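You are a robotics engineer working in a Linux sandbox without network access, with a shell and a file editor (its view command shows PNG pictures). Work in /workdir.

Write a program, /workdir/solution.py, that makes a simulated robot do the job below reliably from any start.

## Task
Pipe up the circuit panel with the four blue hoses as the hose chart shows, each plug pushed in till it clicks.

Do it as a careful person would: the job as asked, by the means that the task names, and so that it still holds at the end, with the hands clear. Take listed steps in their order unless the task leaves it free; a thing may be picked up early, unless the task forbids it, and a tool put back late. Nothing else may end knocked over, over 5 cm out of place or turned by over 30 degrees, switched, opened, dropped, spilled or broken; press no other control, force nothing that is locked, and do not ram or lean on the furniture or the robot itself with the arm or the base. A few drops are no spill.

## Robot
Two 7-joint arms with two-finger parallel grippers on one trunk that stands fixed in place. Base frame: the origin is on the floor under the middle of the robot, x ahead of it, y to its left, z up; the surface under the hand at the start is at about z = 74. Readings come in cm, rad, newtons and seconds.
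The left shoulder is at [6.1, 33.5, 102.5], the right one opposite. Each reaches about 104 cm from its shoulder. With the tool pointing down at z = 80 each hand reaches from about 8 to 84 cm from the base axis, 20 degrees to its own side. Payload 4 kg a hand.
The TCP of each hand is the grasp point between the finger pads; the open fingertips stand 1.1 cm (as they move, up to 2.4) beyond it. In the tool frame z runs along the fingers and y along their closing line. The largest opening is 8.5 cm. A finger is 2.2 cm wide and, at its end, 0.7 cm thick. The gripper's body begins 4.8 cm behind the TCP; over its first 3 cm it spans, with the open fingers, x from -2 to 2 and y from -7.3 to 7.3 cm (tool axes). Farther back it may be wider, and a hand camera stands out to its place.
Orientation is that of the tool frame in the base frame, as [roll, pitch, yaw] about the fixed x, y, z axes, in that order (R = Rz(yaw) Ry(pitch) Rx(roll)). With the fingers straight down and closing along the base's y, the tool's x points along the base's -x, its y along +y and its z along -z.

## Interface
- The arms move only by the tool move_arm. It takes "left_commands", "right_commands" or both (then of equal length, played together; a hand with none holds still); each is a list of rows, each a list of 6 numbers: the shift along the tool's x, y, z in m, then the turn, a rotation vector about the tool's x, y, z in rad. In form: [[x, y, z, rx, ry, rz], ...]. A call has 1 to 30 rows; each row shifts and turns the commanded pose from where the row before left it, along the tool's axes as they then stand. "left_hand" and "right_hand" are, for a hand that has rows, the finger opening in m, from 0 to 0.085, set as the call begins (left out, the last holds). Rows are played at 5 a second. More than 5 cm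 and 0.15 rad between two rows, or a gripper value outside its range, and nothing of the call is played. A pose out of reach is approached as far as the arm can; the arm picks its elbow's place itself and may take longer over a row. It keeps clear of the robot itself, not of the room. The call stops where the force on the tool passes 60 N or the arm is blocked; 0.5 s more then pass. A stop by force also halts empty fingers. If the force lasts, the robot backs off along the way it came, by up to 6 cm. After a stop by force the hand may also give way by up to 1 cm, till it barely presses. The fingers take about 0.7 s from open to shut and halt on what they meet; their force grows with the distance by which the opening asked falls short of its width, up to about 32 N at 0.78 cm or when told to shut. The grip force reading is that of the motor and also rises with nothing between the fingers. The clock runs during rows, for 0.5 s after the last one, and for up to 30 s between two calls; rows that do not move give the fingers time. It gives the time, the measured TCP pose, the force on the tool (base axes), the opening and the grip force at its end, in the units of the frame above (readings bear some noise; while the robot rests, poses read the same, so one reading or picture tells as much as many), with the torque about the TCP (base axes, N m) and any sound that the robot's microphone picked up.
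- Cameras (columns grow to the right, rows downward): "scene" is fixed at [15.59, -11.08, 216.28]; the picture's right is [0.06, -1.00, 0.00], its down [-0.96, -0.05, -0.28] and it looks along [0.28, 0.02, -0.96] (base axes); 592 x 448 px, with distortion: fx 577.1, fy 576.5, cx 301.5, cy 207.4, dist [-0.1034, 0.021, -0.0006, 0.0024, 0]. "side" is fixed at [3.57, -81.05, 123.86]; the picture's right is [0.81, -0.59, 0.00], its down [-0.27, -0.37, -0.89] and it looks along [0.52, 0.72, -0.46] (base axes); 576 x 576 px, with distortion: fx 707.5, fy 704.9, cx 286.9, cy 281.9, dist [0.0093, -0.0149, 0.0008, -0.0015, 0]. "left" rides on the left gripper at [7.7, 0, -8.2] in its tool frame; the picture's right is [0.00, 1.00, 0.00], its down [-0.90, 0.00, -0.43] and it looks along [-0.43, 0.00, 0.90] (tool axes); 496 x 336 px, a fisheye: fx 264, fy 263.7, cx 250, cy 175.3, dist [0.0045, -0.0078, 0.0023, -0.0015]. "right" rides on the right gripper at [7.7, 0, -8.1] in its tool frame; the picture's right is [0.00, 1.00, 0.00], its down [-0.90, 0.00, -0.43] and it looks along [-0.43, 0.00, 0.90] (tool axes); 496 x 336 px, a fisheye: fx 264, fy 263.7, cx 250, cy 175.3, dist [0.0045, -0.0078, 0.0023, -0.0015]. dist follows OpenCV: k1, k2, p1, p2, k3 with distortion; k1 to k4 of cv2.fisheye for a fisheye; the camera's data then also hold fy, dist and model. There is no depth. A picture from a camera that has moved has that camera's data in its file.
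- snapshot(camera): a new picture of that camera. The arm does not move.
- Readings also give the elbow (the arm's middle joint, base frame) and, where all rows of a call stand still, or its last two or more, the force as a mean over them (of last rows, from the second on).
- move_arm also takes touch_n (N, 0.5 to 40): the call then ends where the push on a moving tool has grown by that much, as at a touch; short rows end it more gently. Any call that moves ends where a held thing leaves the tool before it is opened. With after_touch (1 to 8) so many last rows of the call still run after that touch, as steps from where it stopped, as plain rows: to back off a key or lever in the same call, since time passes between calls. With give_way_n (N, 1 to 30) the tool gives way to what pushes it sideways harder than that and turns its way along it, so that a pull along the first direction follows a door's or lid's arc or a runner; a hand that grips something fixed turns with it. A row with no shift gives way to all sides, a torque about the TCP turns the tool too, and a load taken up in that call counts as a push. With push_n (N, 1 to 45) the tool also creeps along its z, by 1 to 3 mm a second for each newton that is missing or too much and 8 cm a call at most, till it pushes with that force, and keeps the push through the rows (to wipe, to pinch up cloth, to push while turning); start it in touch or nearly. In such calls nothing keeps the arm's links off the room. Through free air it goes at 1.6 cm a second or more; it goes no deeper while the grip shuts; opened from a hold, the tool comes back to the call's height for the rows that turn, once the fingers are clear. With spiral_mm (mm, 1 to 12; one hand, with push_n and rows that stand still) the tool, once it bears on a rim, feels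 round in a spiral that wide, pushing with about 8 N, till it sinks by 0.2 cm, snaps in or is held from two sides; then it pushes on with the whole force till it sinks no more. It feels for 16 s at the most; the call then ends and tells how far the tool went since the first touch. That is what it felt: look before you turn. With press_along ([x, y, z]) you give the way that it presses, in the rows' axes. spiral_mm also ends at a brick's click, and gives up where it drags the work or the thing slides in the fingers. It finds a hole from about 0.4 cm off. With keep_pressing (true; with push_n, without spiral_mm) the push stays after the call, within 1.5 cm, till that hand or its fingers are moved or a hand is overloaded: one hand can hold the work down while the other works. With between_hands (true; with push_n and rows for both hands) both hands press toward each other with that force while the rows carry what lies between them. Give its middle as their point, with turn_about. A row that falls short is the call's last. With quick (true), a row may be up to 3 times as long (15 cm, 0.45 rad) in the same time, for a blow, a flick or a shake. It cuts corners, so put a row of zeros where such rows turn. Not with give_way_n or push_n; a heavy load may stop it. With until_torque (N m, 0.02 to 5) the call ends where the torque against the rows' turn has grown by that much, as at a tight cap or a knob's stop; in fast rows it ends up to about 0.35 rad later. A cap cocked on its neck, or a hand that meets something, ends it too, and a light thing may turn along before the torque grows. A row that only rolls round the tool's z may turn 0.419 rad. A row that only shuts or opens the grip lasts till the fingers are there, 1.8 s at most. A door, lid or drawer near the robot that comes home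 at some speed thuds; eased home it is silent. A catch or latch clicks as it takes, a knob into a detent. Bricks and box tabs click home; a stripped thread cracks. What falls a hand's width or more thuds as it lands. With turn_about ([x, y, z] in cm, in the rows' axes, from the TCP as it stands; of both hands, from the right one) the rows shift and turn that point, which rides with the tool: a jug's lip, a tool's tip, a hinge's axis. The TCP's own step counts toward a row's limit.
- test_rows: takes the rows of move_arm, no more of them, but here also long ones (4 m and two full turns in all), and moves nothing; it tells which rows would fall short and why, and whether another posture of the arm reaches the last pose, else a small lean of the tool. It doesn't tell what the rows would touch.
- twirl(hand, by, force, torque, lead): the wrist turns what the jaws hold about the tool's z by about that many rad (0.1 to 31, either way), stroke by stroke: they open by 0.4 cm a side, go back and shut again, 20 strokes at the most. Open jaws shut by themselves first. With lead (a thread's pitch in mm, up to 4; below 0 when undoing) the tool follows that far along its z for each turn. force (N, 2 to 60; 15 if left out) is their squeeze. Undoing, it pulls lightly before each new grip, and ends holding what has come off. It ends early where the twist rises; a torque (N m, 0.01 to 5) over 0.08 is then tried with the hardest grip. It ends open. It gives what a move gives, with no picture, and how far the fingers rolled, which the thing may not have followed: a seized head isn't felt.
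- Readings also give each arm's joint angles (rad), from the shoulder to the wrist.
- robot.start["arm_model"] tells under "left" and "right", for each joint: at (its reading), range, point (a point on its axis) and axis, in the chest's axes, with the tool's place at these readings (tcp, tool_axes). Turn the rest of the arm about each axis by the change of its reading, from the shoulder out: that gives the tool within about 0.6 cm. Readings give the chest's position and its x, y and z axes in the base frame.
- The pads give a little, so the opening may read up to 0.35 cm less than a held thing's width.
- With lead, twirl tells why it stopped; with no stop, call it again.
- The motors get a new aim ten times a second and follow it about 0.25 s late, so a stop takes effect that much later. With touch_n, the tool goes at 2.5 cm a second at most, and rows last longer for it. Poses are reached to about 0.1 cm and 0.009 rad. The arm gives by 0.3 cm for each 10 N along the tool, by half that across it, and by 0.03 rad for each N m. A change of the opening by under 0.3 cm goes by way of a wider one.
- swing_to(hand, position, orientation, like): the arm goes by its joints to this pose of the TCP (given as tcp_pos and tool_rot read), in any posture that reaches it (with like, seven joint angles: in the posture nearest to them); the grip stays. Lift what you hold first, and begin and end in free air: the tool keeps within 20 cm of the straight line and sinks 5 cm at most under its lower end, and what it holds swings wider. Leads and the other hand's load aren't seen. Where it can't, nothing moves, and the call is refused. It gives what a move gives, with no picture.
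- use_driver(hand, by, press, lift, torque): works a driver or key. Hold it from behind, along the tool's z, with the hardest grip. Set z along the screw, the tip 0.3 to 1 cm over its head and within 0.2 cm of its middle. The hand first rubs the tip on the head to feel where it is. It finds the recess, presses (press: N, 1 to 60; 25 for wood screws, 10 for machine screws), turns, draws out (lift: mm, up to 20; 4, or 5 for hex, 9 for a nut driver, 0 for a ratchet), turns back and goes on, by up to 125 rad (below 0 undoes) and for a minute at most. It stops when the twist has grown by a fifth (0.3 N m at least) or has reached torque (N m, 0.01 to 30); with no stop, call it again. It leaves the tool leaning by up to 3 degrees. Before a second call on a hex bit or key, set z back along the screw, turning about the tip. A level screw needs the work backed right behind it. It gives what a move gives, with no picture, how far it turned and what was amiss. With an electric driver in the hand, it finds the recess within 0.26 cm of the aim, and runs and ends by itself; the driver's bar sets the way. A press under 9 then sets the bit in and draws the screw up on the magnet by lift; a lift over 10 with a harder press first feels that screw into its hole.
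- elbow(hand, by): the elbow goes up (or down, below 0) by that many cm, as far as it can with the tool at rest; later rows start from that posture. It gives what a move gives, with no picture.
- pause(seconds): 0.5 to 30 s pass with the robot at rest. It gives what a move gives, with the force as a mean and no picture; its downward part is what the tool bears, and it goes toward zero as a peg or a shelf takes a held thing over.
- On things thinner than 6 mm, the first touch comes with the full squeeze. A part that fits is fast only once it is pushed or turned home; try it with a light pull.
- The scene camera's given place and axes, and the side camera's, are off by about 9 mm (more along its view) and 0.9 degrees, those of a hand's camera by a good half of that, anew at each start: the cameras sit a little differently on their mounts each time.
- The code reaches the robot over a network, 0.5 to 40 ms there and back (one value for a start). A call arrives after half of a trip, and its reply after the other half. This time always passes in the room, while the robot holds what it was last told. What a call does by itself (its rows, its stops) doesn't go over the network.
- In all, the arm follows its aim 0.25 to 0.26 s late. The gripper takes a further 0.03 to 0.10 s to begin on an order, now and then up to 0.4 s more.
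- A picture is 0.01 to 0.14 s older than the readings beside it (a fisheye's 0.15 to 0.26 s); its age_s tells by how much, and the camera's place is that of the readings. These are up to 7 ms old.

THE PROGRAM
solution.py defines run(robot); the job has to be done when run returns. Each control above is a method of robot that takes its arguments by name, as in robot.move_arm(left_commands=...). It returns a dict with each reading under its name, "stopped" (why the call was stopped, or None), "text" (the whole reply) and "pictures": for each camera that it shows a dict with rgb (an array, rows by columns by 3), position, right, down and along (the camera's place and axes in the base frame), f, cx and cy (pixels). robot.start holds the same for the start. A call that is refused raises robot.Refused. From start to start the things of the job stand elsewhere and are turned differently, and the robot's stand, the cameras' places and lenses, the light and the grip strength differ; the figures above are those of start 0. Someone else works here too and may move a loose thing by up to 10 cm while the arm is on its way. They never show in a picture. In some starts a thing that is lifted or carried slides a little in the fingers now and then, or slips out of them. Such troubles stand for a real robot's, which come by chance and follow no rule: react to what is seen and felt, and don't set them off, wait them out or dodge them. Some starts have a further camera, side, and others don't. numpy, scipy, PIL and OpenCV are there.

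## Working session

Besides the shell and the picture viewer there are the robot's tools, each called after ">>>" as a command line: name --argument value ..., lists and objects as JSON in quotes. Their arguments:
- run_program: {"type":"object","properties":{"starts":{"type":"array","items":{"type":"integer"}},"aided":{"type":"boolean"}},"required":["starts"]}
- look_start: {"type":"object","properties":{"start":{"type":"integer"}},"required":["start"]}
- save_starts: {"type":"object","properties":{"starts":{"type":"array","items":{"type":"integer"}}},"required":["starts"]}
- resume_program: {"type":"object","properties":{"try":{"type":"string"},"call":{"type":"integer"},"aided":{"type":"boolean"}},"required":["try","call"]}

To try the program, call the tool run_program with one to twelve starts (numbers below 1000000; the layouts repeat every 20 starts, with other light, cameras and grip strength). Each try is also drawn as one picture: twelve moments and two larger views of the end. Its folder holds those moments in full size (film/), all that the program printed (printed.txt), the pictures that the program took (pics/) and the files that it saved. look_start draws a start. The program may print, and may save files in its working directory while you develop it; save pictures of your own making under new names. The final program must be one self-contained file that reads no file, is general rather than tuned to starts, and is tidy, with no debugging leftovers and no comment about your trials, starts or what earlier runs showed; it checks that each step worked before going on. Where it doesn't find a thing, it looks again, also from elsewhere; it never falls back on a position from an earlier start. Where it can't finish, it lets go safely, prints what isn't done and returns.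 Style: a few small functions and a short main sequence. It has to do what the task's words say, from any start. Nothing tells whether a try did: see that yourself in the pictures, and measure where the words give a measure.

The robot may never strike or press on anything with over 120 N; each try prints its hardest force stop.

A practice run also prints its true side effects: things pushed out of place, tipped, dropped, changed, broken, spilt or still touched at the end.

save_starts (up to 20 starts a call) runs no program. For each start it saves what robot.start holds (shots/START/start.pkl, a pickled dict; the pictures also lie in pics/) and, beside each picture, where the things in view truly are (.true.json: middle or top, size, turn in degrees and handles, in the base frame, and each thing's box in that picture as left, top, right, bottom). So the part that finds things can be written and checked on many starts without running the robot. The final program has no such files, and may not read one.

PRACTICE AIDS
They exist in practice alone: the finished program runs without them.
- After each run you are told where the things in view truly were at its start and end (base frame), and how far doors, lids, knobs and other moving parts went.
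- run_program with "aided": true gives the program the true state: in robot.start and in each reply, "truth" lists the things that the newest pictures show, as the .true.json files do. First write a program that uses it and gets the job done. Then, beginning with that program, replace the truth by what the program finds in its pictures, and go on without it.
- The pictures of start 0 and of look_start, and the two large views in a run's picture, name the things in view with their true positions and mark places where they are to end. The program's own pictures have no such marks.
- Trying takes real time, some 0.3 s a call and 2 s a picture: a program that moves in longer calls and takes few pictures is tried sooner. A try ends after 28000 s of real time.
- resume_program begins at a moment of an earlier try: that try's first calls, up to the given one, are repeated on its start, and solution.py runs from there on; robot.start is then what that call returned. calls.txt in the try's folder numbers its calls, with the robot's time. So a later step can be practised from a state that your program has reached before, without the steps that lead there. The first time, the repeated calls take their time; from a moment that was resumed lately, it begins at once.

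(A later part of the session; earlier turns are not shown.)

```bash
cd /workdir && cat src/e_plan.py src/f_act.py src/g_main.py dev/hook.py dev/common.py dev/build.py
```

```text
# ---------------------------------------------------------------- planning
# A plug is taken with the fingers slanted over its hose, so that it stands upright when they slant the other way.

BODY_BOXES = np.array([[(-2, -7, -9), (2, 7, -5)], [(-3.8, -4.3, -14), (3.8, 4.3, -7.5)], [(-4.7, -4.7, -36), (4.7, 4.7, -14)],
                       [(0, -5, -19), (9, 5, -14.5)], [(6.5, -1.6, -11.6), (10.3, 1.6, -7.6)], [(-6, -1.6, -12), (-3.8, 1.6, -9)]])
OPENING, CARRY_HEIGHT, CELL = 2.4, 19.0, 0.25
FINGERTIPS = np.concatenate([box_points(box, 0.4) for width in (1.3, OPENING) for box in finger_boxes(width)[[0, 4]]])
HAND_FINE, HAND_COARSE = (np.concatenate([box_points(box, spacing) for box in (*finger_boxes(OPENING)[[1, 2, 3, 5, 6, 7]], *BODY_BOXES)])
                          for spacing in (1.0, 3.0))


class Obstacles:
    """Height maps of what the hand must not touch, of a berth around that, and of the hoses."""

    def __init__(self, panel, chart, plugs, courses):
        cells = grid(np.arange(0, 120, CELL), np.arange(-90, 90, CELL), [0])[:, :, 0]
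        back, left, _ = np.moveaxis((cells - [*chart[:2], 0]) @ turn("z", chart[2]), -1, 0)
        stand = (np.abs(left) < 22) * (back < 21) * np.clip((back + 1) / np.tan(CHART_LEAN), 0, 28)
        hard = np.maximum(ground(panel, cells), panel[2] + np.maximum(stand, 17 * (cells[..., 0] < 16))).astype(np.float32)
        self.hoses = np.zeros_like(hard)
        for plug in plugs:
            self.raise_to(hard, plug[:3] + np.linspace(-PLUG_TAIL, 1.3, 12)[:, None] * tip_way(plug), PLUG_RADIUS)
        for course in courses:
            self.raise_to(self.hoses, np.linspace(course[:-1], course[1:], 4).reshape(-1, 3), 0.3)
        self.hard, self.berth = cv2.dilate(hard, np.ones((3, 3))), cv2.dilate(hard, np.ones((13, 13))) + 1

    @staticmethod
    def raise_to(heights, points, radius):
        for x, y, z in points[np.argsort(points[:, 2])]:
            spot = np.zeros((9, 9), np.float32)
            cv2.circle(spot, (4, 4), round(radius / CELL - 0.2), z + radius, -1)
            window = heights[max(round(x / CELL) - 4, 0):, max(round((y + 90) / CELL) - 4, 0):][:9, :9]
            np.maximum(window, spot[:len(window), :window.shape[1]], out=window)

    @staticmethod
    def depth(heights, points):
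        """How far each point lies under a height map."""
        i, j = (np.clip(np.rint((points[..., k] + 90 * k) / CELL).astype(int), 0, heights.shape[k] - 1) for k in (0, 1))
        return heights[i, j] - points[..., 2]

    def cost(self, p, R, but=None):
        """What speaks against the hand in a pose; `but` is a place that the fingertips may come up to."""
        tips, body = p + FINGERTIPS @ R.T, p + HAND_FINE @ R.T
        if but is not None:
            tips = tips[np.abs(tips - but)[:, :2].max(1) > 1.2]
        if self.depth(self.hard, tips).max() > 0 or self.depth(self.hard, body).max() > -0.2:
            return np.inf
        return (0.6 * np.clip(self.depth(self.berth, body).max(), 0, 2) + 3 * np.clip(self.depth(self.hoses, tips).max(), 0, 1)
                + 0.5 * np.clip(self.depth(self.hoses, body).max() + 0.5, 0, 4))

    def clear(self, p, R):
        """Whether the hand keeps a good way off in each of many poses."""
        points = p[..., None, :] + np.concatenate([HAND_COARSE, FINGERTIPS[::40]]) @ np.swapaxes(R, -1, -2)
        return self.depth(self.berth, points).max(-1) < 0


class Grip:
    """How a plug sits in the fingers: their slant against it, and whether the camera is on the hose's side."""

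    def __init__(self, slant, flipped):
        self.slant, self.flip = slant, turn("z", 180 * flipped)
        from_corner = np.array([1.36 - 2.2 * np.cos(np.radians(slant)), 0, 0.55]) @ tool_axes(0, slant)
        self.middle = self.flip @ (from_corner + [-1.1, 0, 2.36] if slant else np.array([0, 0, 1.95]))
        self.tip_way = -self.axes(180, 0)[0]

    def axes(self, yaw, pitch):
        return tool_axes(yaw - 180, self.slant + pitch) @ self.flip

    def pose(self, plug):
        """The tool's pose with the plug at this place; standing upright, its yaw points to the hand."""
        R = self.axes(*plug[3:])
        return plug[:3] - R @ self.middle, R


SLANTED = {Grip(45, False): 0, Grip(55, False): 0.2, Grip(35, False): 0.4,
           Grip(38, True): 0, Grip(30, True): 0.4}  # with how much each is disliked
UPRIGHT = {Grip(0, False): 0, Grip(0, True): 0}


def backed(pose, back, up):
    p, R = pose
    return p - back * R[:, 2] + up * UP, R


def approach_path(grip, plug):
    """A pose high over a plug, one from which the camera checks it, and the one that takes it."""
    take = grip.pose(plug)
    return [(take[0] + 22 * UP, grip.axes(plug[3], min(0, 15 - grip.slant))), backed(take, 5, 5), take]


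def carry_path(grip, start, goal, height):
    """Poses that lift a plug, turn it on the way and bring it over its goal."""
    places = [start + [0, 0, 6, 0, 0]] + [start + share * (goal - start) for share in (0.25, 0.5, 0.75, 1)]
    for place in places[1:]:
        place[2] = height
    return [grip.pose(place) for place in places]


def between(poses, count):
    """Positions and axes at even steps from each pose to the next."""
    shares = np.arange(1, count + 1)[:, None] / count
    pieces = [(p0 + shares * (p1 - p0), R0 @ Rotation.from_rotvec(shares * Rotation.from_matrix(R0.T @ R1).as_rotvec()).as_matrix())
              for (p0, R0), (p1, R1) in zip(poses, poses[1:])]
    return tuple(np.concatenate(part) for part in zip(*pieces))


def arm_costs(hand, postures, paths):
    """For each path and each posture to begin it in: how hard the arm finds it to follow."""
    p, R = (np.repeat(np.array(part), len(postures), 0) for part in zip(*paths))
    q, margin = np.tile(postures, (len(paths), 1)), np.inf
    for k in range(p.shape[1]):
        for _ in range(2):
            q, error = hand.chain.step(q, p[:, k], R[:, k])
        margin = np.minimum(margin, np.where(error < 0.05, hand.chain.margin(q), 0))
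    cost = np.where(margin > 0.08, 5 * np.maximum(0.3 - margin, 0), np.inf).reshape(len(paths), -1)
    return cost + 0.08 * np.abs(postures - hand.read("joint angles")).max(1)


Plan = collections.namedtuple("Plan", "cost plug goal grip posture")


def plan_move(hand, obstacles, panel, plug, goals, grips):
    """The best way to take a plug to one of the goals, each given with a cost of its own."""
    best = Plan(np.inf, plug, None, None, None)
    for grip, dislike in grips.items():
        stage, check, take = approach_path(grip, plug)
        take_cost = dislike + obstacles.cost(*take)
        postures = hand.chain.postures(*stage, hand.read("joint angles")) if take_cost < best.cost else []
        options = []
        for goal, cost in goals if len(postures) else []:
            goal = np.r_[goal[:3], plug[3] + (goal[3] - plug[3] + 180) % 360 - 180, goal[4]]
            put, carry = grip.pose(goal), carry_path(grip, plug, goal, panel[2] + CARRY_HEIGHT)
            cost += take_cost + obstacles.cost(*put, but=goal[:3])
            if cost < best.cost and obstacles.clear(*between([stage, check, *carry], 3)).all():
                options.append((cost, goal, between([stage, check, take, *carry, put, backed(put, 6, 0), backed(put, 9, 12)], 3)))
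        if options:
            costs = arm_costs(hand, postures, [path for _, _, path in options]) + [[cost] for cost, _, _ in options]
            i, j = np.unravel_index(costs.argmin(), costs.shape)
            best = min(best, Plan(costs[i, j], plug, options[i][1], grip, postures[j]), key=lambda plan: plan.cost)
    return best


def seat(panel, port, yaw=0):
    """The place of a plug that is home in a port."""
    return np.r_[on_panel(panel, PORTS[port]) + SEATED * UP, yaw, -90]


def port_goals(panel, port, plug, other_end):
    """A port's seat turned every way; the hand should lean away from the side where the hose will lie."""
    place = seat(panel, port)[:3]
    x, y, _ = unit(unit(plug[:3] - place) + unit(other_end[:3] - place))
    return [(seat(panel, port, yaw + 180), 1 - np.cos(np.radians(yaw) - np.arctan2(y, x))) for yaw in range(0, 360, 15)]


# ---------------------------------------------------------------- looking

def swing_to_any(hand, poses):
    """Swings to the handiest of these poses; False if none is in reach."""
    now = hand.read("joint angles")
    postures = np.concatenate([hand.chain.postures(p, R, now) for p, R in poses])
    cost = np.abs(postures - now).max(1) + 0.5 * np.abs(postures[:, 2]) + 8 * np.maximum(0.35 - hand.chain.margin(postures), 0)
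    return any(hand.swing(posture) for posture in postures[np.argsort(cost)[:3]])


def park(hand):
    swing_to_any(hand, [(np.array([34, 52 * hand.side, 108]), tool_axes(35 * hand.side + yaw, 0)) for yaw in (0, 90, 180, 270)])


def look_from(hand, panel, eye, target, yaws=(0, 180)):
    """A picture of a target from as near to a place as the arm gets (both in panel axes, y toward the hand's side)."""
    eye, target = on_panel(panel, np.array([eye, target]) * [1, hand.side, 1])
    for share in (0, 0.15, 0.3, 0.5, 0.8):
        place = eye + share * (np.array([42, 25 * hand.side, 110]) - eye)
        aim = Rotation.align_vectors(target - place, -UP)[0].as_matrix()
        if swing_to_any(hand, [(place - R @ CAMERA_IN_TOOL, R) for R in (aim @ tool_axes(yaw * hand.side, 13) for yaw in yaws)]):
            return hand.look()
    raise Trouble(f"the {hand.name} arm finds no place to look from")


class Job:
    """What is known of the panel, the chart and the work done."""

    def __init__(self, robot):
        self.robot, self.hands = robot, [Hand(robot, name) for name in SIDE]
        self.panel = self.chart = self.pairs = None
        self.seated, self.panel_views = set(), []

    def use(self, hand):
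        """Gets the other arm out of the way, and measures the panel with this hand's camera if that is still to do."""
        for other in self.hands:
            if other is not hand and other.pose()[0][1] * other.side < 45:
                park(other)
        if not hand.mount.any():
            self.measure_panel(hand)

    def find_panel(self):
        views = [View(self.robot.start["pictures"][name]) for name in ("scene", *SIDE)]
        for hand in (*self.hands, None):
            self.panel = panel_roughly(views)
            if self.panel is not None or hand is None:
                break
            park(hand)
            views = [View(self.robot.snapshot(camera="scene")["pictures"]["scene"]), hand.look()]
        if self.panel is None:
            raise Trouble("the panel is not to be seen")

    def measure_panel(self, hand):
        """Looks at the ports from all round; that gives their places and how the hand's camera sits."""
        for height in (27, 22, 32):
            hand.mount[:] = 0
            self.panel_views += [look_from(hand, self.panel, (x, y, height), (5, 0, 5), [yaw])
                                 for x, y, yaw in ((3, 0, 0), (5, -10, 60), (-8, 3, 120), (10, 6, 180))]
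            hands = [other for other in self.hands if other is hand or other.mount.any()]
            self.panel, bores = fit_panel(self.panel, self.panel_views, [other.mount for other in hands])
            trace("panel", self.panel, bores, hand.mount)  #D
            if bores.min() >= 14:
                return
        raise Trouble("the ports are not seen well enough")

    def read_chart(self, hand):
        for eye in ((-2, 5, 32), (4, -8, 30), (4, 18, 30), None):
            if eye is None:
                park(hand)
                view = View(self.robot.snapshot(camera="scene")["pictures"]["scene"])
            else:
                view = look_from(hand, self.panel, eye, (32, 0, 14))
            self.chart = find_chart(view, self.panel)
            self.pairs = None if self.chart is None else read_chart(view, self.chart)
            trace("chart", self.chart, self.pairs)  #D
            if self.pairs:
                return
        raise Trouble("the chart cannot be read")

    def survey(self, hand):
        """Views of the hand's side, the loose plugs there, and the hoses as (end, end, course); an end is a plug or a port."""
        if hand.read("width") < 8:
            hand.rest(width=8.5)
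        views = [look_from(hand, self.panel, eye, (2, 22, 0)) for eye in ((0, 8, 40), (-12, 28, 40), (9, 34, 36))]
        self.seated -= {port for port in self.seated
                        if any(sight_bore(view, on_panel(self.panel, PORTS[port]), 0.2) is not None for view in views)}
        ports = sorted(self.seated)
        seats = [seat(self.panel, port) for port in ports]
        plugs = [plug for plug in find_plugs(views, self.panel) if (plug[1] - self.panel[1]) * hand.side > -24
                 and all(np.linalg.norm((plug - home)[:3] * [1, 1, 0.5]) > 1.6 for home in seats)]
        names = [*range(len(plugs)), *ports]
        hoses = [(names[i], names[j], course) for i, j, course in pair_up(views, self.panel, plugs + seats)]
        trace("survey", hand.name, ports, [hose[:2] for hose in hoses], *plugs, keep=dict(plugs=plugs, hoses=hoses, panel=self.panel, chart=self.chart, seated=ports, mounts={h.name: h.mount.copy() for h in self.hands}))  #D
        return Sight(views, plugs, seats, hoses)


Sight = collections.namedtuple("Sight", "views plugs seats hoses")


# ---------------------------------------------------------------- handling a plug

def holds_plug(hand):
    return 1.0 < hand.read("width") < 1.5


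def take(hand, panel, plan, views):
    """Grips the plug; returns where its middle is in tool axes."""
    if not hand.swing(plan.posture):
        raise Trouble("the arm does not get over the plug")
    hand.go(approach_path(plan.grip, plan.plug)[1], width=OPENING, rest=1)
    view = hand.look()
    plug, _ = fit_plug([view, *views], panel, plan.plug, 0.15)
    likeness = plug_likeness([view], plug[None])[0]
    trace("check", plug - plan.plug, likeness, keep=dict(plug=plug))  #D
    if likeness < 0.5:
        raise Trouble("the plug is no longer where it was")
    pose = plan.grip.pose(plug)
    hand.go(backed(pose, 0, 1.8), step=2.5, rest=1)
    hand.go(pose, step=0.45, touch_n=8)
    trace("down", hand.pose()[0] - pose[0], hand.reply["stopped"], hand.read("ft_force"))  #D
    if hand.pose()[0][2] > pose[0][2] + 0.35:
        raise Trouble("something lies under the fingers")
    hand.rest(width=0)
    p, R = hand.pose()
    trace("shut", hand.read("width"), hand.read("ft_force"), (plug[:3] - p) @ R - plan.grip.middle)  #D
    if not holds_plug(hand):
        raise Trouble("the fingers did not close on the plug alone")
    return (plug[:3] - p) @ R * [1, 0, 1]


def carry(hand, panel, plan, middle):
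    """Brings the held plug over its goal; returns the tool's pose for the plug to be there."""
    R = plan.grip.axes(*plan.goal[3:])
    pose = plan.goal[:3] - R @ middle, R
    path = carry_path(plan.grip, plan.plug, plan.goal, panel[2] + CARRY_HEIGHT)
    hand.look()  #D
    stopped = hand.go(*path, backed(pose, 0, 3.5), step=3, rest=1)
    hand.look()  #D
    trace("carried", stopped, hand.read("width"), hand.read("ft_force"), hand.pose()[0] - backed(pose, 0, 3.5)[0], hand.read("joint angles"), keep=dict(middle=middle, tip_way=plan.grip.tip_way))  #D
    if stopped or not holds_plug(hand):
        raise Trouble("the plug was lost or caught on the way")
    return pose


def push_home(hand, grip, pose):
    """Feels for the bore and pushes the plug in until it clicks."""
    hand.go(backed(pose, 0, 1.5), step=0.7, rest=1)
    hand.heard.clear()
    began = hand.reply["time_s"]  #D
    stopped = hand.play([[0] * 6] * 2, push_n=20, spiral_mm=6, press_along=grip.tip_way.tolist())
    miss = hand.pose()[0] - pose[0]
    trace("pushed", miss, hand.heard, round(hand.reply["time_s"] - began, 1), hand.read("width"), hand.read("ft_force"), stopped)  #D
    hand.look()  #D
    if not any("snap" in sound for sound in hand.heard):
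        raise Trouble("the plug did not click")


def let_go(hand, back):
    hand.rest(width=OPENING)
    pose = hand.pose()
    hand.go(backed(pose, back, 1), backed(pose, 1.5 * back, 12), backed(pose, 1.5 * back, 18), step=2.5)


def put_down(hand, pose):
    hand.go(backed(pose, 0, 1.5), rest=1)
    hand.go(pose, step=0.45, touch_n=5)
    let_go(hand, 0)


def recover(hand, panel, plan):
    """Frees the hand; a plug that it still holds goes back to where it lay."""
    pose = hand.pose()
    if plan and holds_plug(hand) and pose[0][2] > plan.plug[2] + 4:
        path = carry_path(plan.grip, plan.plug, plan.goal, panel[2] + CARRY_HEIGHT)
        hand.go(backed(pose, 0, 3), *path[::-1], step=3)
        put_down(hand, plan.grip.pose(plan.plug))
    elif pose[0][2] < panel[2] + 22:
        let_go(hand, 0)


# ---------------------------------------------------------------- choosing what to do

def obstacles_for(job, sight, index):
    others = [plug for k, plug in enumerate(sight.plugs) if k != index]
    return Obstacles(job.panel, job.chart, others + sight.seats, [course for _, _, course in sight.hoses])


def dragging(job, plug, port):
    """How far a plug is pulled along when the other end of its hose goes to a port."""
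    return max(0, np.linalg.norm((plug - seat(job.panel, port))[:2]) - 34)


def choose_plug(job, hand, sight, pair):
    """The plug to take next, the place of its hose's other end, and the plan and port to plug it into."""
    @functools.cache
    def plan(index, other, port):
        plug = sight.plugs[index]
        other = seat(job.panel, other) if other in PORTS else sight.plugs[other]
        return plan_move(hand, obstacles_for(job, sight, index), job.panel, plug, port_goals(job.panel, port, plug, other), SLANTED)

    choices = []
    for a, b in [hose[:2] for hose in sight.hoses] + [hose[1::-1] for hose in sight.hoses]:
        for first, second in (pair, pair[::-1]):
            if a not in PORTS and b == second:
                choices.append((0, a, b, first))
            elif a not in PORTS and b not in PORTS and not job.seated & set(pair):
                cost = min(plan(a, b, first).cost, 5) + 0.8 * min(plan(b, a, second).cost, 5)
                choices.append((cost + 0.3 * dragging(job, sight.plugs[b], first), a, b, first))
    if not choices:
        raise Trouble(f"no plug for {' - '.join(pair)} is in sight")
    _, a, b, port = min(choices, key=lambda choice: choice[0])
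    trace("choices", [(round(float(c[0]), 1), *c[1:]) for c in sorted(choices, key=lambda choice: choice[0])[:4]])  #D
    return a, b, plan(a, b, port), port


def plan_laying_out(job, hand, sight, index, other):
    """A plan to lay an awkward plug on a free part of the table, turned so that it is easy to take."""
    plug, obstacles, goals = sight.plugs[index], obstacles_for(job, sight, index), []
    anchor = seat(job.panel, other) if other in PORTS else sight.plugs[other]
    for x, y, yaw in grid(np.arange(-15, 7, 3), np.arange(0, 43, 3), [-20, 0, 20]).reshape(-1, 3):
        goal = np.r_[on_panel(job.panel, (x, y * hand.side, PLUG_RADIUS)), 180 + yaw * hand.side, 0]
        span, shift = (np.linalg.norm((goal - place)[:2]) for place in (anchor, plug))
        if span < 30 and shift > 3:
            cost = min(obstacles.cost(*grip.pose(goal)) + dislike for grip, dislike in SLANTED.items())
            goals.append((goal, 2 * cost + 0.04 * shift + 0.1 * max(0, span - 22) + abs(yaw) / 100))
    return plan_move(hand, obstacles, job.panel, plug, sorted(goals, key=lambda goal: goal[1])[:12], UPRIGHT)


def work_on(job, hand, pair, patience):
    """One step for a pair of ports: plugs one plug in, or lays it out better first."""
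    plan = None
    try:
        job.use(hand)
        sight = job.survey(hand)
        index, other, plan, port = choose_plug(job, hand, sight, pair)
        trace("plan", index, port, plan.cost, *([] if plan.grip is None else [plan.goal[3] % 360 - 180, plan.grip.slant, plan.grip.flip[0, 0] < 0, plan.posture]))  #D
        if plan.cost > 3 + patience:
            plan, port = plan_laying_out(job, hand, sight, index, other), None
            trace("lay out", plan.cost, plan.goal)  #D
        if plan.cost == np.inf:
            raise Trouble("the plug cannot be taken where it lies")
        pose = carry(hand, job.panel, plan, take(hand, job.panel, plan, sight.views))
        if port is None:
            put_down(hand, pose)
        else:
            push_home(hand, plan.grip, pose)
            job.seated.add(port)
            let_go(hand, 6)
    except Trouble as trouble:
        trace("TROUBLE", trouble)  #D
        recover(hand, job.panel, plan)


def run(robot):
    job = Job(robot)
    job.find_panel()
    job.use(job.hands[0])
    job.read_chart(job.hands[0])
    pairs = sorted(job.pairs, key=lambda pair: -sum(PORTS[port][1] for port in pair))
    for hand, pair in zip(np.repeat(job.hands, 2), (pairs[0], pairs[1], pairs[3], pairs[2])):
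        for attempt in range(6):
            if not job.seated >= set(pair):
                work_on(job, hand, pair, attempt)
    job.survey(job.hands[1])  #D
    for hand in job.hands:
        park(hand)
    print("seated", sorted(job.seated))


# ---- dev hook
import pickle as _pk, time as _tm, traceback as _tb
_LOG=[]; _T0=_tm.time(); _NOW=[0]
def trace(*a,keep=None):
    with open('trace.txt','a') as f: print(f'#{len(_LOG)-1} t={_NOW[0]:.0f} r={_tm.time()-_T0:.0f}',*[np.round(x,2) if isinstance(x,(float,np.floating)) else x for x in a],file=f)
    if keep is not None: _KEPT.append((len(_LOG)-1,a[0],keep))
_KEPT=[]
class _Rec:
    def __init__(s, robot):
        s._r=robot; s.start=robot.start; s.Refused=robot.Refused; _LOG.append(('start',{},robot.start))
    def __getattr__(s,name):
        f=getattr(s._r,name)
        def call(**k):
            try: r=f(**k)
            except s.Refused as e:
                _LOG.append((name,k,{'refused':str(e)})); trace(name,'REFUSED',str(e)[:200]); raise
            _LOG.append((name,k,r)); _NOW[0]=r.get('time_s',_NOW[0])
            extra=[l for l in r['text'].splitlines() if l.startswith(('heard','the '))]
            if (r.get('stopped') or extra) and 'spiral_mm' not in k: trace('   >',name,(r.get('stopped') or '')[:160],extra)
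            return r
        return call
_run=run
def run(robot):
    np.set_printoptions(precision=2,suppress=True,linewidth=200)
    try: _run(_Rec(robot))
    except Exception:
        trace(_tb.format_exc()); raise
    finally:
        print('sim',round(_NOW[0]),'real',round(_tm.time()-_T0),'cpu',round(_tm.process_time()))
        _pk.dump(_LOG,open('log.pkl','wb')); _pk.dump(_KEPT,open('kept.pkl','wb'))
import pickle,time,sys,glob,os
sys.path.insert(0,'/workdir/dev'); from mont import mont
for _f in sorted(glob.glob('/workdir/src/*.py')): exec(compile(open(_f).read(),_f,'exec'))
np.set_printoptions(precision=2,suppress=True,linewidth=190)
def views_of(log,mounts):
    V=[];last=log[0][2]; Rp=[]
    for n,k,r in log:
        if 'left_tcp_pos' in r: last=r
        if n=='snapshot':
            c=k['camera']; v=View(r['pictures'][c],mounts.get(c))
            if c in SIDE:
                p,R=np.array(last[c+'_tcp_pos']),Rotation.from_euler('xyz',last[c+'_tool_rot']).as_matrix()
                for box in finger_boxes(last[c+'_width']): v.paint(v.clear,p+box_points(box,1.0)@R.T,0)
            v.cam=c; v.reply=last; v.truth=r.get('truth'); V.append(v); Rp.append(r)
    return V,Rp
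def survey(s):
    cal=pickle.load(open('/workdir/v/cal5.pkl','rb'))
    log=pickle.load(open(f'/workdir/runs/005_start{s}/log.pkl','rb'))
    V,Rp=views_of(log,cal[s][1])
    return log,V,Rp,cal[s][0]
def show(im): cv2.imwrite('/workdir/v/m.png',im)
def trace(*a,keep=None): print(*a)
import sys,glob,re
src=''.join(open(f).read() for f in sorted(glob.glob('/workdir/src/*.py')))
if sys.argv[1:]==['final']:
    src=''.join(l for l in src.splitlines(True) if not l.rstrip().endswith('#D'))
else:
    for f in sys.argv[1:]: src+=open(f).read()
    src+=open('/workdir/dev/hook.py').read()
open('/workdir/solution.py','w').write(src); compile(src,'solution.py','exec'); print(len(src.splitlines()),'lines')
```

```bash
cd /workdir && grep -v ratings runs/006_start1/trace.txt | grep -v -E "^#[0-9]+ t=[0-9]+ r=[0-9]+ (down|check|shut)" | sed -E 's/ r=[0-9]+//' | cut -c1-210
```

```text
#6 t=10 swing_to REFUSED it found no way there; nothing moved
#7 t=10 swing_to REFUSED it found no way there; nothing moved
#11 t=24 panel [42.07 -6.84 73.93 -0.04] [33] [ 0.5   0.13 -0.28  0.    0.   -0.  ]
#13 t=33 chart [ 68.07 -14.3  -15.2 ] [('FRONT', 'OUT'), ('B', 'IN'), ('REAR', 'A'), ('AIR', 'P')]
#19 t=54 survey left [] [(2, 3), (0, 1)] [ 33.84  26.29  74.58 184.69   0.  ] [ 34.72  21.93  74.58 210.58   0.  ] [ 45.01  33.23  74.58 146.3    0.  ] [ 42.28  28.91  74.58 150.91   0.  ]
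#19 t=54 choices [(2.5, 0, 1, 'P'), (2.5, 1, 0, 'P'), (2.6, 0, 1, 'AIR'), (2.6, 1, 0, 'AIR')]
#19 t=54 plan 0 P 1.32 45.0 38 True [ 0.02  0.24 -0.17  1.83 -0.03  1.33 -0.26]
#28 t=73 carried None 1.22 [-0.5  0.8 -0.2] [ 0.13 -0.01  0.12] [ 1.4   0.95  0.28  1.42  0.61  1.28 -2.31]
#30 t=78 pushed [ 0.04 -0.08 -0.21] ['heard: snap'] 3.8 1.22 [1.2 0.9 1.4] stopped in row 2 (left hand): it sank and bears again, or is held from two sides; the commanded pose is now the measured one
#40 t=102 survey left ['P'] [(1, 'P'), (0, 2)] [ 40.03  17.75  74.58 135.67   0.  ] [ 32.6   10.43  74.67 143.36 -14.18] [ 37.68  14.81  75.14 147.46 -34.54]
#40 t=102 choices [(0.0, 1, 'P', 'AIR')]
#40 t=102 plan 1 AIR 0.6 -120.0 38 True [ 0.23  0.44 -0.67  1.63  0.21  1.43 -0.31]
#49 t=118 carried None 1.2 [ 0.2 -0.3 -0.3] [-0.05  0.03 -0.16] [-0.43  1.34 -1.21  1.22  0.28  1.28  1.67]
#51 t=123 pushed [ 0.06  0.01 -0.14] ['heard: snap'] 4.1 1.2 [-0.4 -0.1  1.5] stopped in row 2 (left hand): it sank and bears again, or is held from two sides; the commanded pose is now the measured one
#61 t=150 survey left ['AIR', 'P'] [('AIR', 'P'), (0, 1)] [ 40.6   17.58  74.58 124.75   0.  ] [ 38.08  15.42  75.14 148.37 -33.37]
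#61 t=150 choices [(9.0, 0, 1, 'REAR'), (9.0, 0, 1, 'A'), (9.0, 1, 0, 'REAR'), (9.0, 1, 0, 'A')]
#61 t=150 plan 0 REAR inf
#61 t=150 lay out inf None
#61 t=150 TROUBLE the plug cannot be taken where it lies
#67 t=172 survey left ['AIR', 'P'] [('AIR', 'P'), (0, 1)] [ 40.66  17.64  74.74 124.35  -9.64] [ 38.12  15.49  75.3  148.08 -32.66]
#67 t=172 choices [(9.0, 0, 1, 'REAR'), (9.0, 0, 1, 'A'), (9.0, 1, 0, 'REAR'), (9.0, 1, 0, 'A')]
#67 t=172 plan 0 REAR inf
#67 t=172 lay out inf None
#67 t=172 TROUBLE the plug cannot be taken where it lies
#73 t=194 survey left ['AIR', 'P'] [('AIR', 'P'), (0, 1)] [ 40.68  17.62  74.7  123.58 -11.71] [ 38.14  15.45  75.29 148.71 -33.25]
#73 t=194 choices [(9.0, 0, 1, 'REAR'), (9.0, 0, 1, 'A'), (9.0, 1, 0, 'REAR'), (9.0, 1, 0, 'A')]
#73 t=194 plan 0 REAR inf
#73 t=194 lay out inf None
#73 t=194 TROUBLE the plug cannot be taken where it lies
#79 t=216 survey left ['AIR', 'P'] [('AIR', 'P'), (0, 1)] [ 40.59  17.62  74.58 123.77   0.  ] [ 38.05  15.44  75.25 148.91 -32.68]
#79 t=216 choices [(9.0, 0, 1, 'REAR'), (9.0, 0, 1, 'A'), (9.0, 1, 0, 'REAR'), (9.0, 1, 0, 'A')]
#79 t=216 plan 0 REAR inf
#79 t=216 lay out inf None
#79 t=216 TROUBLE the plug cannot be taken where it lies
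#85 t=238 survey left ['AIR', 'P'] [('AIR', 'P'), (0, 1)] [ 40.6   17.61  74.58 124.43   0.  ] [ 38.08  15.43  75.12 148.21 -31.84]
#85 t=238 choices [(9.0, 0, 1, 'REAR'), (9.0, 0, 1, 'A'), (9.0, 1, 0, 'REAR'), (9.0, 1, 0, 'A')]
#85 t=238 plan 0 REAR inf
#85 t=238 lay out inf None
#85 t=238 TROUBLE the plug cannot be taken where it lies
#91 t=259 survey left ['AIR', 'P'] [('AIR', 'P'), (0, 1)] [ 40.62  17.61  74.58 123.74   0.  ] [ 38.09  15.44  75.24 148.55 -33.04]
#91 t=259 choices [(9.0, 0, 1, 'REAR'), (9.0, 0, 1, 'A'), (9.0, 1, 0, 'REAR'), (9.0, 1, 0, 'A')]
#91 t=259 plan 0 REAR inf
#91 t=259 lay out inf None
#91 t=259 TROUBLE the plug cannot be taken where it lies
#100 t=294 panel [42.08 -6.81 73.97 -0.24] [33 21] [-0.34 -0.07  0.89 -0.01  0.   -0.  ]
#106 t=313 survey right ['AIR', 'P'] [(4, 'AIR'), (1, 2), (0, 3)] [ 44.35 -50.12  74.62 210.81   0.  ] [ 30.71 -30.8   74.62 156.12   0.  ] [ 29.15 -35.49  74.62 156.77   0.  ] [ 41.75 -46.03  74.62 204.61   0.
#106 t=313 choices [(1.4, 3, 0, 'OUT'), (1.4, 0, 3, 'OUT'), (1.4, 0, 3, 'FRONT'), (1.6, 3, 0, 'FRONT')]
#106 t=313 plan 3 OUT 0.72 -75.0 38 True [ 0.34  0.47  0.83  1.62 -0.14  1.36  0.93]
#115 t=334 carried None 1.3 [0.9 0.4 0.2] [-0.04  0.14 -0.2 ] [ 1.6   1.31  1.4   1.92 -0.44  1.   -1.45]
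#117 t=339 pushed [ 0.11  0.01 -0.25] ['heard: snap'] 4.2 1.24 [ 1.  -0.7  0.1] stopped in row 2 (right hand): it sank and bears again, or is held from two sides; the commanded pose is now the measured one
#127 t=361 survey right ['AIR', 'OUT', 'P'] [(3, 'P'), (2, 'OUT'), (0, 1)] [ 30.74 -30.81  74.62 156.68   0.  ] [ 29.22 -35.5   74.62 156.53   0.  ] [ 43.97 -50.34  74.62 248.68   0.  ] [ 38.37  15.45  75.27 22
#127 t=361 choices [(0.0, 2, 'OUT', 'FRONT')]
#127 t=361 plan 2 FRONT 0.65 -60.0 38 True [ 0.56  0.52  1.18  1.71 -0.24  1.17  1.84]
#136 t=380 carried None 1.25 [ 0.1  0.7 -0.1] [ 0.05  0.02 -0.24] [ 1.52  1.65  1.82  1.62 -0.89  1.29 -0.99]
#138 t=386 pushed [ 0.02  0.18 -0.09] ['heard: snap'] 4.6 1.2 [ 1.  -0.7  1.9] stopped in row 2 (right hand): it sank and bears again, or is held from two sides; the commanded pose is now the measured one
#148 t=408 survey right ['AIR', 'FRONT', 'OUT', 'P'] [('FRONT', 'OUT'), (2, 'AIR'), (0, 1)] [ 29.2  -35.49  74.62 156.66   0.  ] [ 30.73 -30.81  74.62 156.78   0.  ] [ 38.42  15.73  74.95 142.41 -31.54]
#148 t=408 choices [(2.3, 0, 1, 'IN'), (2.4, 0, 1, 'B'), (2.5, 1, 0, 'IN'), (2.5, 1, 0, 'B')]
#148 t=408 plan 0 IN 0.73 -90.0 38 True [ 0.36  0.12  0.62  2.   -0.11  1.31 -0.1 ]
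#157 t=427 carried None 1.26 [ 0.3 -0.1 -0.2] [ 0.2  -0.15 -0.16] [ 1.3   1.07  0.86  1.55  0.01  1.31 -2.13]
#159 t=433 pushed [ 0.05  0.06 -0.26] ['heard: snap'] 4.6 1.26 [ 0.9 -0.4  0. ] stopped in row 2 (right hand): it sank and bears again, or is held from two sides; the commanded pose is now the measured one
#169 t=457 survey right ['AIR', 'FRONT', 'IN', 'OUT', 'P'] [('FRONT', 'OUT'), (1, 'AIR'), (0, 'IN')] [ 31.24 -29.28  74.62 191.63   0.  ] [ 38.4   15.6   75.02 142.34 -32.67]
#169 t=457 choices [(0.0, 0, 'IN', 'B')]
#169 t=457 plan 0 B inf
#169 t=457 lay out 1.56 [ 32.95 -36.77  74.62 180.     0.  ]
#174 t=470 TROUBLE something lies under the fingers
#183 t=493 survey right ['AIR', 'FRONT', 'IN', 'OUT', 'P'] [('FRONT', 'OUT'), ('AIR', 'P'), (0, 'IN')] [ 31.23 -29.32  74.62 191.03   0.  ] [ 38.38  15.58  75.07 137.27 -32.82]
#183 t=493 choices [(0.0, 0, 'IN', 'B')]
#183 t=493 plan 0 B inf
#183 t=493 lay out 1.56 [ 32.95 -36.77  74.62 180.     0.  ]
#192 t=511 carried None 1.2 [ 0.7 -0.4 -0.3] [-0.2   0.09  0.01] [-0.99  1.31 -1.68  2.38  1.31  1.46  1.76]
#194 t=513    > move_arm stopped in row 4 (right hand): the force on the tool changed by as much as was asked; the commanded pose now lies on the row's line, as far along as the tool go []
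#203 t=536 survey right ['AIR', 'FRONT', 'IN', 'OUT', 'P'] [('FRONT', 'OUT'), (1, 'AIR'), (0, 'IN')] [ 33.32 -36.71  74.62 204.51   0.  ] [ 38.37  15.73  74.99 138.71 -33.25]
#203 t=536 choices [(0.0, 0, 'IN', 'B')]
#203 t=536 plan 0 B 2.42 -75.0 38 True [ 0.65  0.23  0.79  1.91 -0.02  1.3   0.59]
#212 t=553 carried None 1.26 [ 0.5 -0.2 -0.5] [ 0.07 -0.04 -0.09] [ 1.55  1.18  1.09  1.49 -0.15  1.32 -1.9 ]
#214 t=558 pushed [ 0.07  0.08 -0.1 ] ['heard: snap'] 3.8 1.2 [-0.1 -0.1  0.4] stopped in row 2 (right hand): it sank and bears again, or is held from two sides; the commanded pose is now the measured one
#224 t=581 survey right ['AIR', 'B', 'FRONT', 'IN', 'OUT', 'P'] [('FRONT', 'OUT'), ('B', 'IN'), ('AIR', 'P')] [ 38.29  16.08  74.8  135.58 -33.4 ]
```

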